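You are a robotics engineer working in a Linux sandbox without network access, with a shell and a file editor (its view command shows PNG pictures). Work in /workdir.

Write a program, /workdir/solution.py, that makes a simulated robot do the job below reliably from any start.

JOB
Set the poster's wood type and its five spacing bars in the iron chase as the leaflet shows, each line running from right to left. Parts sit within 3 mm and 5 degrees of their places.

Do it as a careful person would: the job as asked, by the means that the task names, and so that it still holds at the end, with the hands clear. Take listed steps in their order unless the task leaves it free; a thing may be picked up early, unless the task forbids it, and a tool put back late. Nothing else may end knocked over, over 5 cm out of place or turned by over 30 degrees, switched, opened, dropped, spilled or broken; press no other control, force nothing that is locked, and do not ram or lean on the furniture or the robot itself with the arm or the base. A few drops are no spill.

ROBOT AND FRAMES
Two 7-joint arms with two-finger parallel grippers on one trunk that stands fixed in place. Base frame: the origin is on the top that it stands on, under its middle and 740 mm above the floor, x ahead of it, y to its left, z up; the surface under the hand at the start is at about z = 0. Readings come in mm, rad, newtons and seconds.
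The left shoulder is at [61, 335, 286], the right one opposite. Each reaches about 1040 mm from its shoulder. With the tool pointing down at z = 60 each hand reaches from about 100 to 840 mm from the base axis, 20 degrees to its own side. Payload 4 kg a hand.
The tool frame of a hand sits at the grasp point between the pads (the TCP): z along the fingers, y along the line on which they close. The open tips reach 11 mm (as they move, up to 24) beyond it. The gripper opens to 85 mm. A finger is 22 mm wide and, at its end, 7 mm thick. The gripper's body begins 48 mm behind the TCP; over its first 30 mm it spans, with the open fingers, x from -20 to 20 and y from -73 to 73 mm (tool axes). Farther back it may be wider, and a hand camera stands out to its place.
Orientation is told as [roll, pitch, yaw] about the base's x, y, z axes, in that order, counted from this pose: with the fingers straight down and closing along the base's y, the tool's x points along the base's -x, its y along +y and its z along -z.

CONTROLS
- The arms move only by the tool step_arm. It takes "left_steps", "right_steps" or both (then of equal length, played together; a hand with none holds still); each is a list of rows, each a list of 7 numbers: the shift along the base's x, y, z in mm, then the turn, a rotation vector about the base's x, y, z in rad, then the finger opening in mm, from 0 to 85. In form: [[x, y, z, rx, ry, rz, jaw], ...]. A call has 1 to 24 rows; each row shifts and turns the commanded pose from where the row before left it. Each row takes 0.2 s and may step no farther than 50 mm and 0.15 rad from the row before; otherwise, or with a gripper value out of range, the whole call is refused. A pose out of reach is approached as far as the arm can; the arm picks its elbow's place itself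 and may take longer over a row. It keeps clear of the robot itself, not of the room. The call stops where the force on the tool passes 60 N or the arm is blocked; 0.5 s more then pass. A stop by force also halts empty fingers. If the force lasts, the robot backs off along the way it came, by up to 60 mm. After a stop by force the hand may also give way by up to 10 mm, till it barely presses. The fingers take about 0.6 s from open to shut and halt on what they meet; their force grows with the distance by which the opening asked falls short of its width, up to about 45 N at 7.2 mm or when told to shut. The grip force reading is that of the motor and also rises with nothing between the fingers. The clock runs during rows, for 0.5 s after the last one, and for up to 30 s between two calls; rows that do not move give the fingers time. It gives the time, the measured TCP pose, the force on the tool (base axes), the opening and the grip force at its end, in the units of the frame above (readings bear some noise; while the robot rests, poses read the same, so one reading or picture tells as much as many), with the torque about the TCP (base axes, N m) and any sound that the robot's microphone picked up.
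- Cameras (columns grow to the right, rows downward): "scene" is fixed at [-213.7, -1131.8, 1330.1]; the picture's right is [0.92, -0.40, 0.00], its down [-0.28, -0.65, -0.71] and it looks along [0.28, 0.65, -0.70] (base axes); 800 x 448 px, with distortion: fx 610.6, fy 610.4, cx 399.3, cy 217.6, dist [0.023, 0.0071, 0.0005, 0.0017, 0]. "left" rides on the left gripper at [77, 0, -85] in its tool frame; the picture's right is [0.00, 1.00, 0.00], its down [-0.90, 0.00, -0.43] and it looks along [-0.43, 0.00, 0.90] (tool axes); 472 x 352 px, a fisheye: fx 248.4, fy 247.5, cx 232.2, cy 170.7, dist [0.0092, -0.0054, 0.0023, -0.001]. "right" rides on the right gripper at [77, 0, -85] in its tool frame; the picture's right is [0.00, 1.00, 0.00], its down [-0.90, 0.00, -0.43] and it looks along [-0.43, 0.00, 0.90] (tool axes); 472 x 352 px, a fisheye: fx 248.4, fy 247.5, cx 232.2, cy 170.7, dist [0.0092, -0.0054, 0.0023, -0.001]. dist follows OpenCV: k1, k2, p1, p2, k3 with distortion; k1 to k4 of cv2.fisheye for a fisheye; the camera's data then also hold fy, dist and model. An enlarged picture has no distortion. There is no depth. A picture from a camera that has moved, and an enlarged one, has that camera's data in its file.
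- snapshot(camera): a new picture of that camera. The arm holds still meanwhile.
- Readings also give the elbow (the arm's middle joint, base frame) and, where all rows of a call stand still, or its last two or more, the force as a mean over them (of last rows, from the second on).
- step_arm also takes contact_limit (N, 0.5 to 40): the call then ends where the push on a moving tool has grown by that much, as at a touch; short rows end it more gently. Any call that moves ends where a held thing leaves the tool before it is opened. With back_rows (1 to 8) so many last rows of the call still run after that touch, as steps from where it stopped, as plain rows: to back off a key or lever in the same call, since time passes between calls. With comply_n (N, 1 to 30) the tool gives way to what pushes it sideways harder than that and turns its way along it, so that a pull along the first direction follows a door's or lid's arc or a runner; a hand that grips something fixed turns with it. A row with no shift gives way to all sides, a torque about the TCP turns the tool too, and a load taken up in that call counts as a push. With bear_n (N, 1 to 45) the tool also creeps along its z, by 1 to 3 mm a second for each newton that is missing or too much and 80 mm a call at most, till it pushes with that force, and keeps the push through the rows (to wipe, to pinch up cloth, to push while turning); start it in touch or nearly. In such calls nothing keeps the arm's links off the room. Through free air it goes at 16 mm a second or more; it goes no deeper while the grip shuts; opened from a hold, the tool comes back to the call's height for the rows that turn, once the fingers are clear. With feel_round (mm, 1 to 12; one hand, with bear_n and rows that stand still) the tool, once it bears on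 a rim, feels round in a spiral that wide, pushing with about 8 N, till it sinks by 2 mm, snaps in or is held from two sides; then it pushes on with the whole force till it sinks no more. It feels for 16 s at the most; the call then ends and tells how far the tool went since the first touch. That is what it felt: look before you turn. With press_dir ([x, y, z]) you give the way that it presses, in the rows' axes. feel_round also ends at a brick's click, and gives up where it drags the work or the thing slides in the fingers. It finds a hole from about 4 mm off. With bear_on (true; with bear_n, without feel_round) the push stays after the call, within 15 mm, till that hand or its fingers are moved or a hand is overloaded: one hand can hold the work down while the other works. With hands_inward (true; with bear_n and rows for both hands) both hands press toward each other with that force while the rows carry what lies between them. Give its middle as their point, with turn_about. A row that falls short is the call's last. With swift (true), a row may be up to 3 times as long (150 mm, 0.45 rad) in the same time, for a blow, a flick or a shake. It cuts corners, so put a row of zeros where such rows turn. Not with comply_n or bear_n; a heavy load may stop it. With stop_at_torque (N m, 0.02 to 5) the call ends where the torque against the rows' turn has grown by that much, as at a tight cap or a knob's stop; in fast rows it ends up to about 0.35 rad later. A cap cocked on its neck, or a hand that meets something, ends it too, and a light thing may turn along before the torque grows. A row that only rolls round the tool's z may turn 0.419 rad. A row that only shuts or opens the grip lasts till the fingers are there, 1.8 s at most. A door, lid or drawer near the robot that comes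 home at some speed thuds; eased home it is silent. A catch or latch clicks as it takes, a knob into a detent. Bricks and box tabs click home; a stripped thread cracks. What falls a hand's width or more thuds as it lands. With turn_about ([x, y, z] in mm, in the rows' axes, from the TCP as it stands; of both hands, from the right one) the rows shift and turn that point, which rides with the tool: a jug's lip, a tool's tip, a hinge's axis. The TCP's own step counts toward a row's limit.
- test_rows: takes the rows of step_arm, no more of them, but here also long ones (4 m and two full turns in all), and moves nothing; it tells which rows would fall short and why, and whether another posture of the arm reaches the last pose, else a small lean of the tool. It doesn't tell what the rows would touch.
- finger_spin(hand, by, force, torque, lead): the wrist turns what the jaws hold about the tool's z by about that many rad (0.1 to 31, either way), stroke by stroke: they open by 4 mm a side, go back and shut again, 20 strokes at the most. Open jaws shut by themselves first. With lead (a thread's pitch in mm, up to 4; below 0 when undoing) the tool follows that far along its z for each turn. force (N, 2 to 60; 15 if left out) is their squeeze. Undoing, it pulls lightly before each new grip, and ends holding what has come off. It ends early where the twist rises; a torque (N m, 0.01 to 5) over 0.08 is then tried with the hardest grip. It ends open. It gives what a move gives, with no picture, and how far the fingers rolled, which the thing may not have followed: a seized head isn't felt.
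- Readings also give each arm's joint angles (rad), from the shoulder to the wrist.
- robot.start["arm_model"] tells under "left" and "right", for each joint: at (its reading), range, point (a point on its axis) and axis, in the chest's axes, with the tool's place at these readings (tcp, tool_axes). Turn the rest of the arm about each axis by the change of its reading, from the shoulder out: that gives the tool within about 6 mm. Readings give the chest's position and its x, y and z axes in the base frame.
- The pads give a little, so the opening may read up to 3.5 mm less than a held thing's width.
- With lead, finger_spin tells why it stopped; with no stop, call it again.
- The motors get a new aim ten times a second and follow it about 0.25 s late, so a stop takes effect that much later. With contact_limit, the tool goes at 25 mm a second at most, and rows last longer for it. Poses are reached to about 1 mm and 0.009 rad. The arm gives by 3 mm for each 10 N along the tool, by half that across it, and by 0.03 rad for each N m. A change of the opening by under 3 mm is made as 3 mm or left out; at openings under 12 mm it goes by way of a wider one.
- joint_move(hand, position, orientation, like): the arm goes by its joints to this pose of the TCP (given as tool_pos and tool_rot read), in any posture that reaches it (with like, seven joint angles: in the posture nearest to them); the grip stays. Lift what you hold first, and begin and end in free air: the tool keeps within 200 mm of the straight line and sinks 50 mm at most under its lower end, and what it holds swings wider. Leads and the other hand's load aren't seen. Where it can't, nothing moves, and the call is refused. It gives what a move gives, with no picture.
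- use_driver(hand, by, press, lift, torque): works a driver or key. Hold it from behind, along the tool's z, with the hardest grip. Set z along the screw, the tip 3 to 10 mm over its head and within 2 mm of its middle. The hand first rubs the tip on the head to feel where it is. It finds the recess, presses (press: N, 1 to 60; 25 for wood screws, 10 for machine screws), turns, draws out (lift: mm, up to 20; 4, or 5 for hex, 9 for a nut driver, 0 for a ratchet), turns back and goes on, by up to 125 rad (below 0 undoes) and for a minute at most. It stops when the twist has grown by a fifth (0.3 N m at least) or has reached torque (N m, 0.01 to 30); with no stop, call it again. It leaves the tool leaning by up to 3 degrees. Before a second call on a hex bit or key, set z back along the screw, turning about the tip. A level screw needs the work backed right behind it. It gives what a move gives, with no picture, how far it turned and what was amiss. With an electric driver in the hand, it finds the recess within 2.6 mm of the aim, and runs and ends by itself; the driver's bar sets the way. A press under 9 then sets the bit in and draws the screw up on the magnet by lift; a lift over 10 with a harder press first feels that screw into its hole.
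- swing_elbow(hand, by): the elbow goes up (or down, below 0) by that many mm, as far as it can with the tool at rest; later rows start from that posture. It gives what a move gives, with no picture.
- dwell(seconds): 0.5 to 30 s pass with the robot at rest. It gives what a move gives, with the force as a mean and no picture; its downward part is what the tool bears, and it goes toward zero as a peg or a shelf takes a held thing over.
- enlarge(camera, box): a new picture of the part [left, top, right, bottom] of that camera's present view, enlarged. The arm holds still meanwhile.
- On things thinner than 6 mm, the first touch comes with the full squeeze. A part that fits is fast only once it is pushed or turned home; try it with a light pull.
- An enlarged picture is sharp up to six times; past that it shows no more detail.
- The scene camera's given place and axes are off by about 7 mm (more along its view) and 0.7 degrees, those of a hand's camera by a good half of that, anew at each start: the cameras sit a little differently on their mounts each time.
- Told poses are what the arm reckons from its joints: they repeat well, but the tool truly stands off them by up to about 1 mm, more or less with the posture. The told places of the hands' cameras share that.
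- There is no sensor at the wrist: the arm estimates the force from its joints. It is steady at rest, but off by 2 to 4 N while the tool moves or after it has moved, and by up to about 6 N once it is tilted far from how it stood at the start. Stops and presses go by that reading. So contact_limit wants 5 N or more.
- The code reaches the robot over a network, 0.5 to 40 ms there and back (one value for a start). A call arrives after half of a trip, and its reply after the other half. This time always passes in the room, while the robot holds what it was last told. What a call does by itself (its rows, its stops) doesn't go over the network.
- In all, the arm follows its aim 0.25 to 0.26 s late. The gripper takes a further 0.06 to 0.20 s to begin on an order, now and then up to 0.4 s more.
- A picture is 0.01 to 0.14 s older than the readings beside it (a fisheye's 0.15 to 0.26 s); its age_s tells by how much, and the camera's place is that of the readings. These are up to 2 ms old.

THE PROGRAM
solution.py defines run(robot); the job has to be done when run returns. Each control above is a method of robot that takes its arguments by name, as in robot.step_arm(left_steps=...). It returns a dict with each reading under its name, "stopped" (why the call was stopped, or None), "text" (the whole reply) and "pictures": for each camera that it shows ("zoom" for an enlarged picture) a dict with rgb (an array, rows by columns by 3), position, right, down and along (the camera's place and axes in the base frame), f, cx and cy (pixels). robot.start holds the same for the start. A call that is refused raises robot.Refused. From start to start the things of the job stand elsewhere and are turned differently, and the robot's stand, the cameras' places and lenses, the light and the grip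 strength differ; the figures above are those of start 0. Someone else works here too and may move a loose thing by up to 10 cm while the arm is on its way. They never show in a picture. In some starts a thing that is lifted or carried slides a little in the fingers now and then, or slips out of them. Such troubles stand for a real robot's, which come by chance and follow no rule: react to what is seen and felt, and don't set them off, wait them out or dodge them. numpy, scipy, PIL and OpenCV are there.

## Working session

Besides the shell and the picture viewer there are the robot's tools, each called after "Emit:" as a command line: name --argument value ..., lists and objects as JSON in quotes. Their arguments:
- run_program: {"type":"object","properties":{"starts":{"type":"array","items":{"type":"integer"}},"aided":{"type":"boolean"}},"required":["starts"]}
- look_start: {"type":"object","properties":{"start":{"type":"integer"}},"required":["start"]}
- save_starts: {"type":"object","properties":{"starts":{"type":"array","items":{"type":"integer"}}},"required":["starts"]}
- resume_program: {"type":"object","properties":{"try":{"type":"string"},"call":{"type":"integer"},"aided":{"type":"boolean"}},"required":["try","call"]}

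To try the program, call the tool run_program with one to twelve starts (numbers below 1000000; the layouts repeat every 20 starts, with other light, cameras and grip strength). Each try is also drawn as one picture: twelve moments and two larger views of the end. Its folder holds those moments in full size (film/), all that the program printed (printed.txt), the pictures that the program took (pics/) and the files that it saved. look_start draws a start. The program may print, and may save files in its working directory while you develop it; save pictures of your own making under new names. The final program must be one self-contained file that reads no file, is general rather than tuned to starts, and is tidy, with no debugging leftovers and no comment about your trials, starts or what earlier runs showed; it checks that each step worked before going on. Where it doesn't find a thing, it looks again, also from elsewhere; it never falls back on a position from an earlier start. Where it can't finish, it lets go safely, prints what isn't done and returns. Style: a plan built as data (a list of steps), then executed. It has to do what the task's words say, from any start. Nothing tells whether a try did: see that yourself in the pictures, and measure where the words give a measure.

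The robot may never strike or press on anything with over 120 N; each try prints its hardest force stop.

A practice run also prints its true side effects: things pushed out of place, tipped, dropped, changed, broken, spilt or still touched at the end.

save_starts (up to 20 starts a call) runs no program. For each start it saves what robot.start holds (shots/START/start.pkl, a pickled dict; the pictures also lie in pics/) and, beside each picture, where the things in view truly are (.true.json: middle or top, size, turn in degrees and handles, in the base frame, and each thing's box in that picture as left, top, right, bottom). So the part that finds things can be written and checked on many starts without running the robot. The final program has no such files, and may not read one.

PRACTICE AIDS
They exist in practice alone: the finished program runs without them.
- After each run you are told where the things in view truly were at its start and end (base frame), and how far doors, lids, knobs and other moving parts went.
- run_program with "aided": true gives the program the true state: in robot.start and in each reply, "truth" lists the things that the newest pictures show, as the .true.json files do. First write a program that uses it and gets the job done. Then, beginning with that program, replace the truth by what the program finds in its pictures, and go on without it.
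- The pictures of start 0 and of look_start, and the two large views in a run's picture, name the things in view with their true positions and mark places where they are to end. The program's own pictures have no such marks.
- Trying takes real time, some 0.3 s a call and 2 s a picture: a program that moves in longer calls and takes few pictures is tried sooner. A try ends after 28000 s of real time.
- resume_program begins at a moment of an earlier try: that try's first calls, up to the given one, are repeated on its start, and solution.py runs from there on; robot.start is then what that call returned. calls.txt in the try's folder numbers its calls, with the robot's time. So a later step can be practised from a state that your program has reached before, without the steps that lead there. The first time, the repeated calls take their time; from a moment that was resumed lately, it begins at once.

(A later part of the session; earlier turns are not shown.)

View /tmp/setbacks.png

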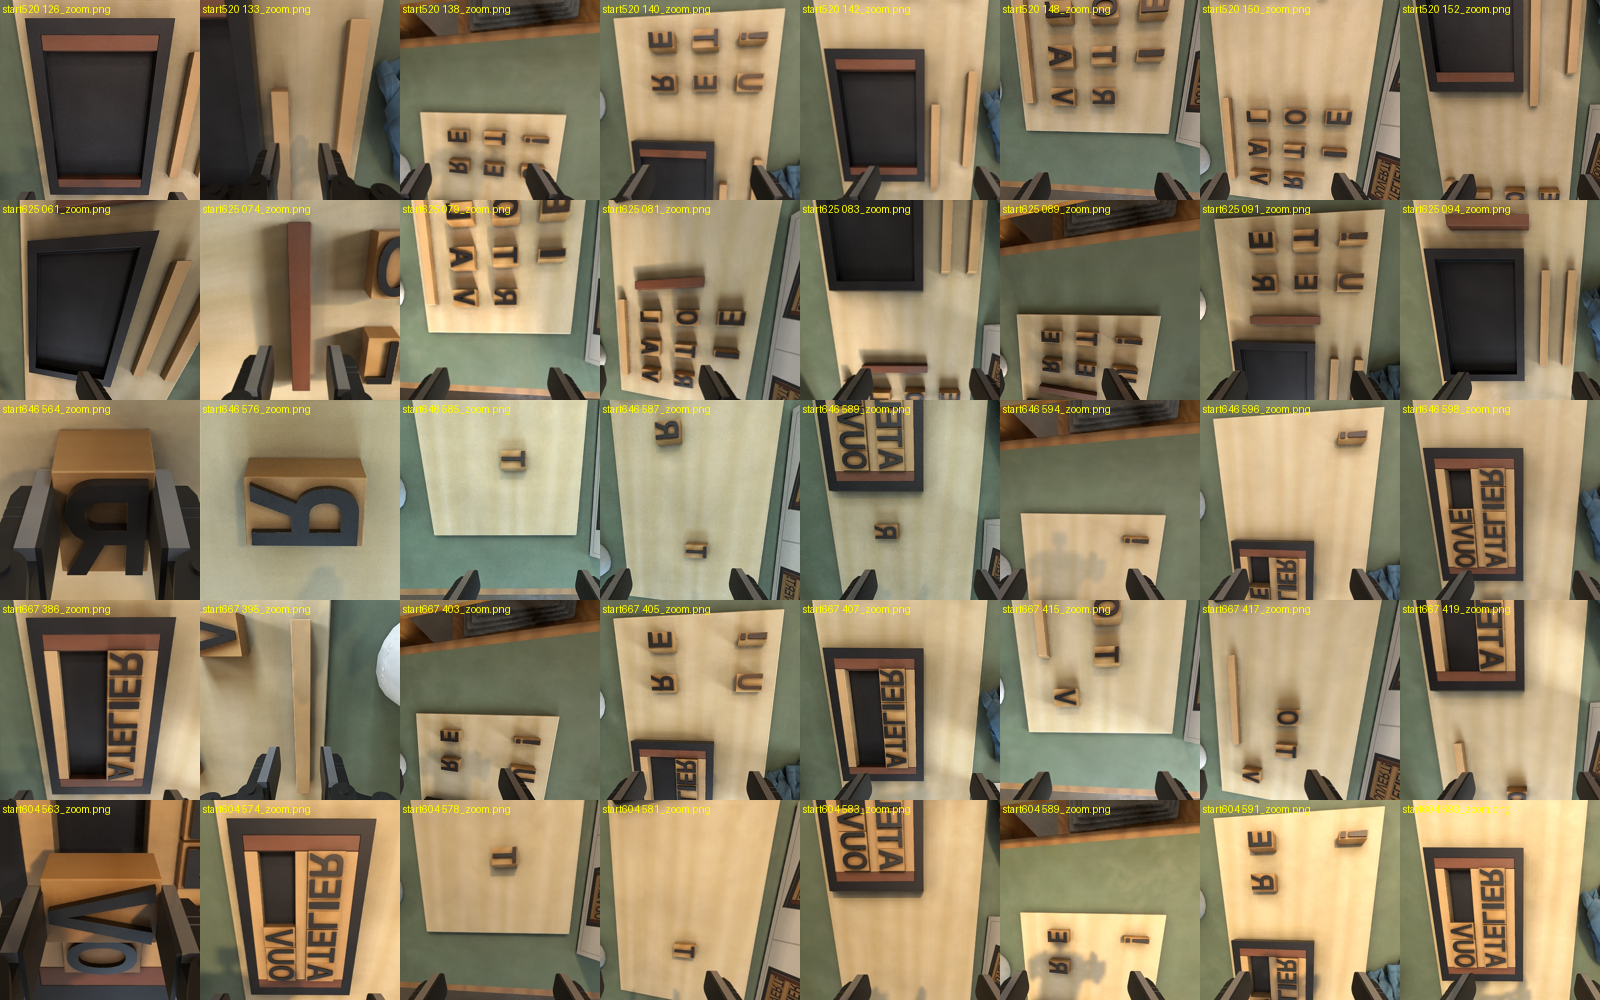

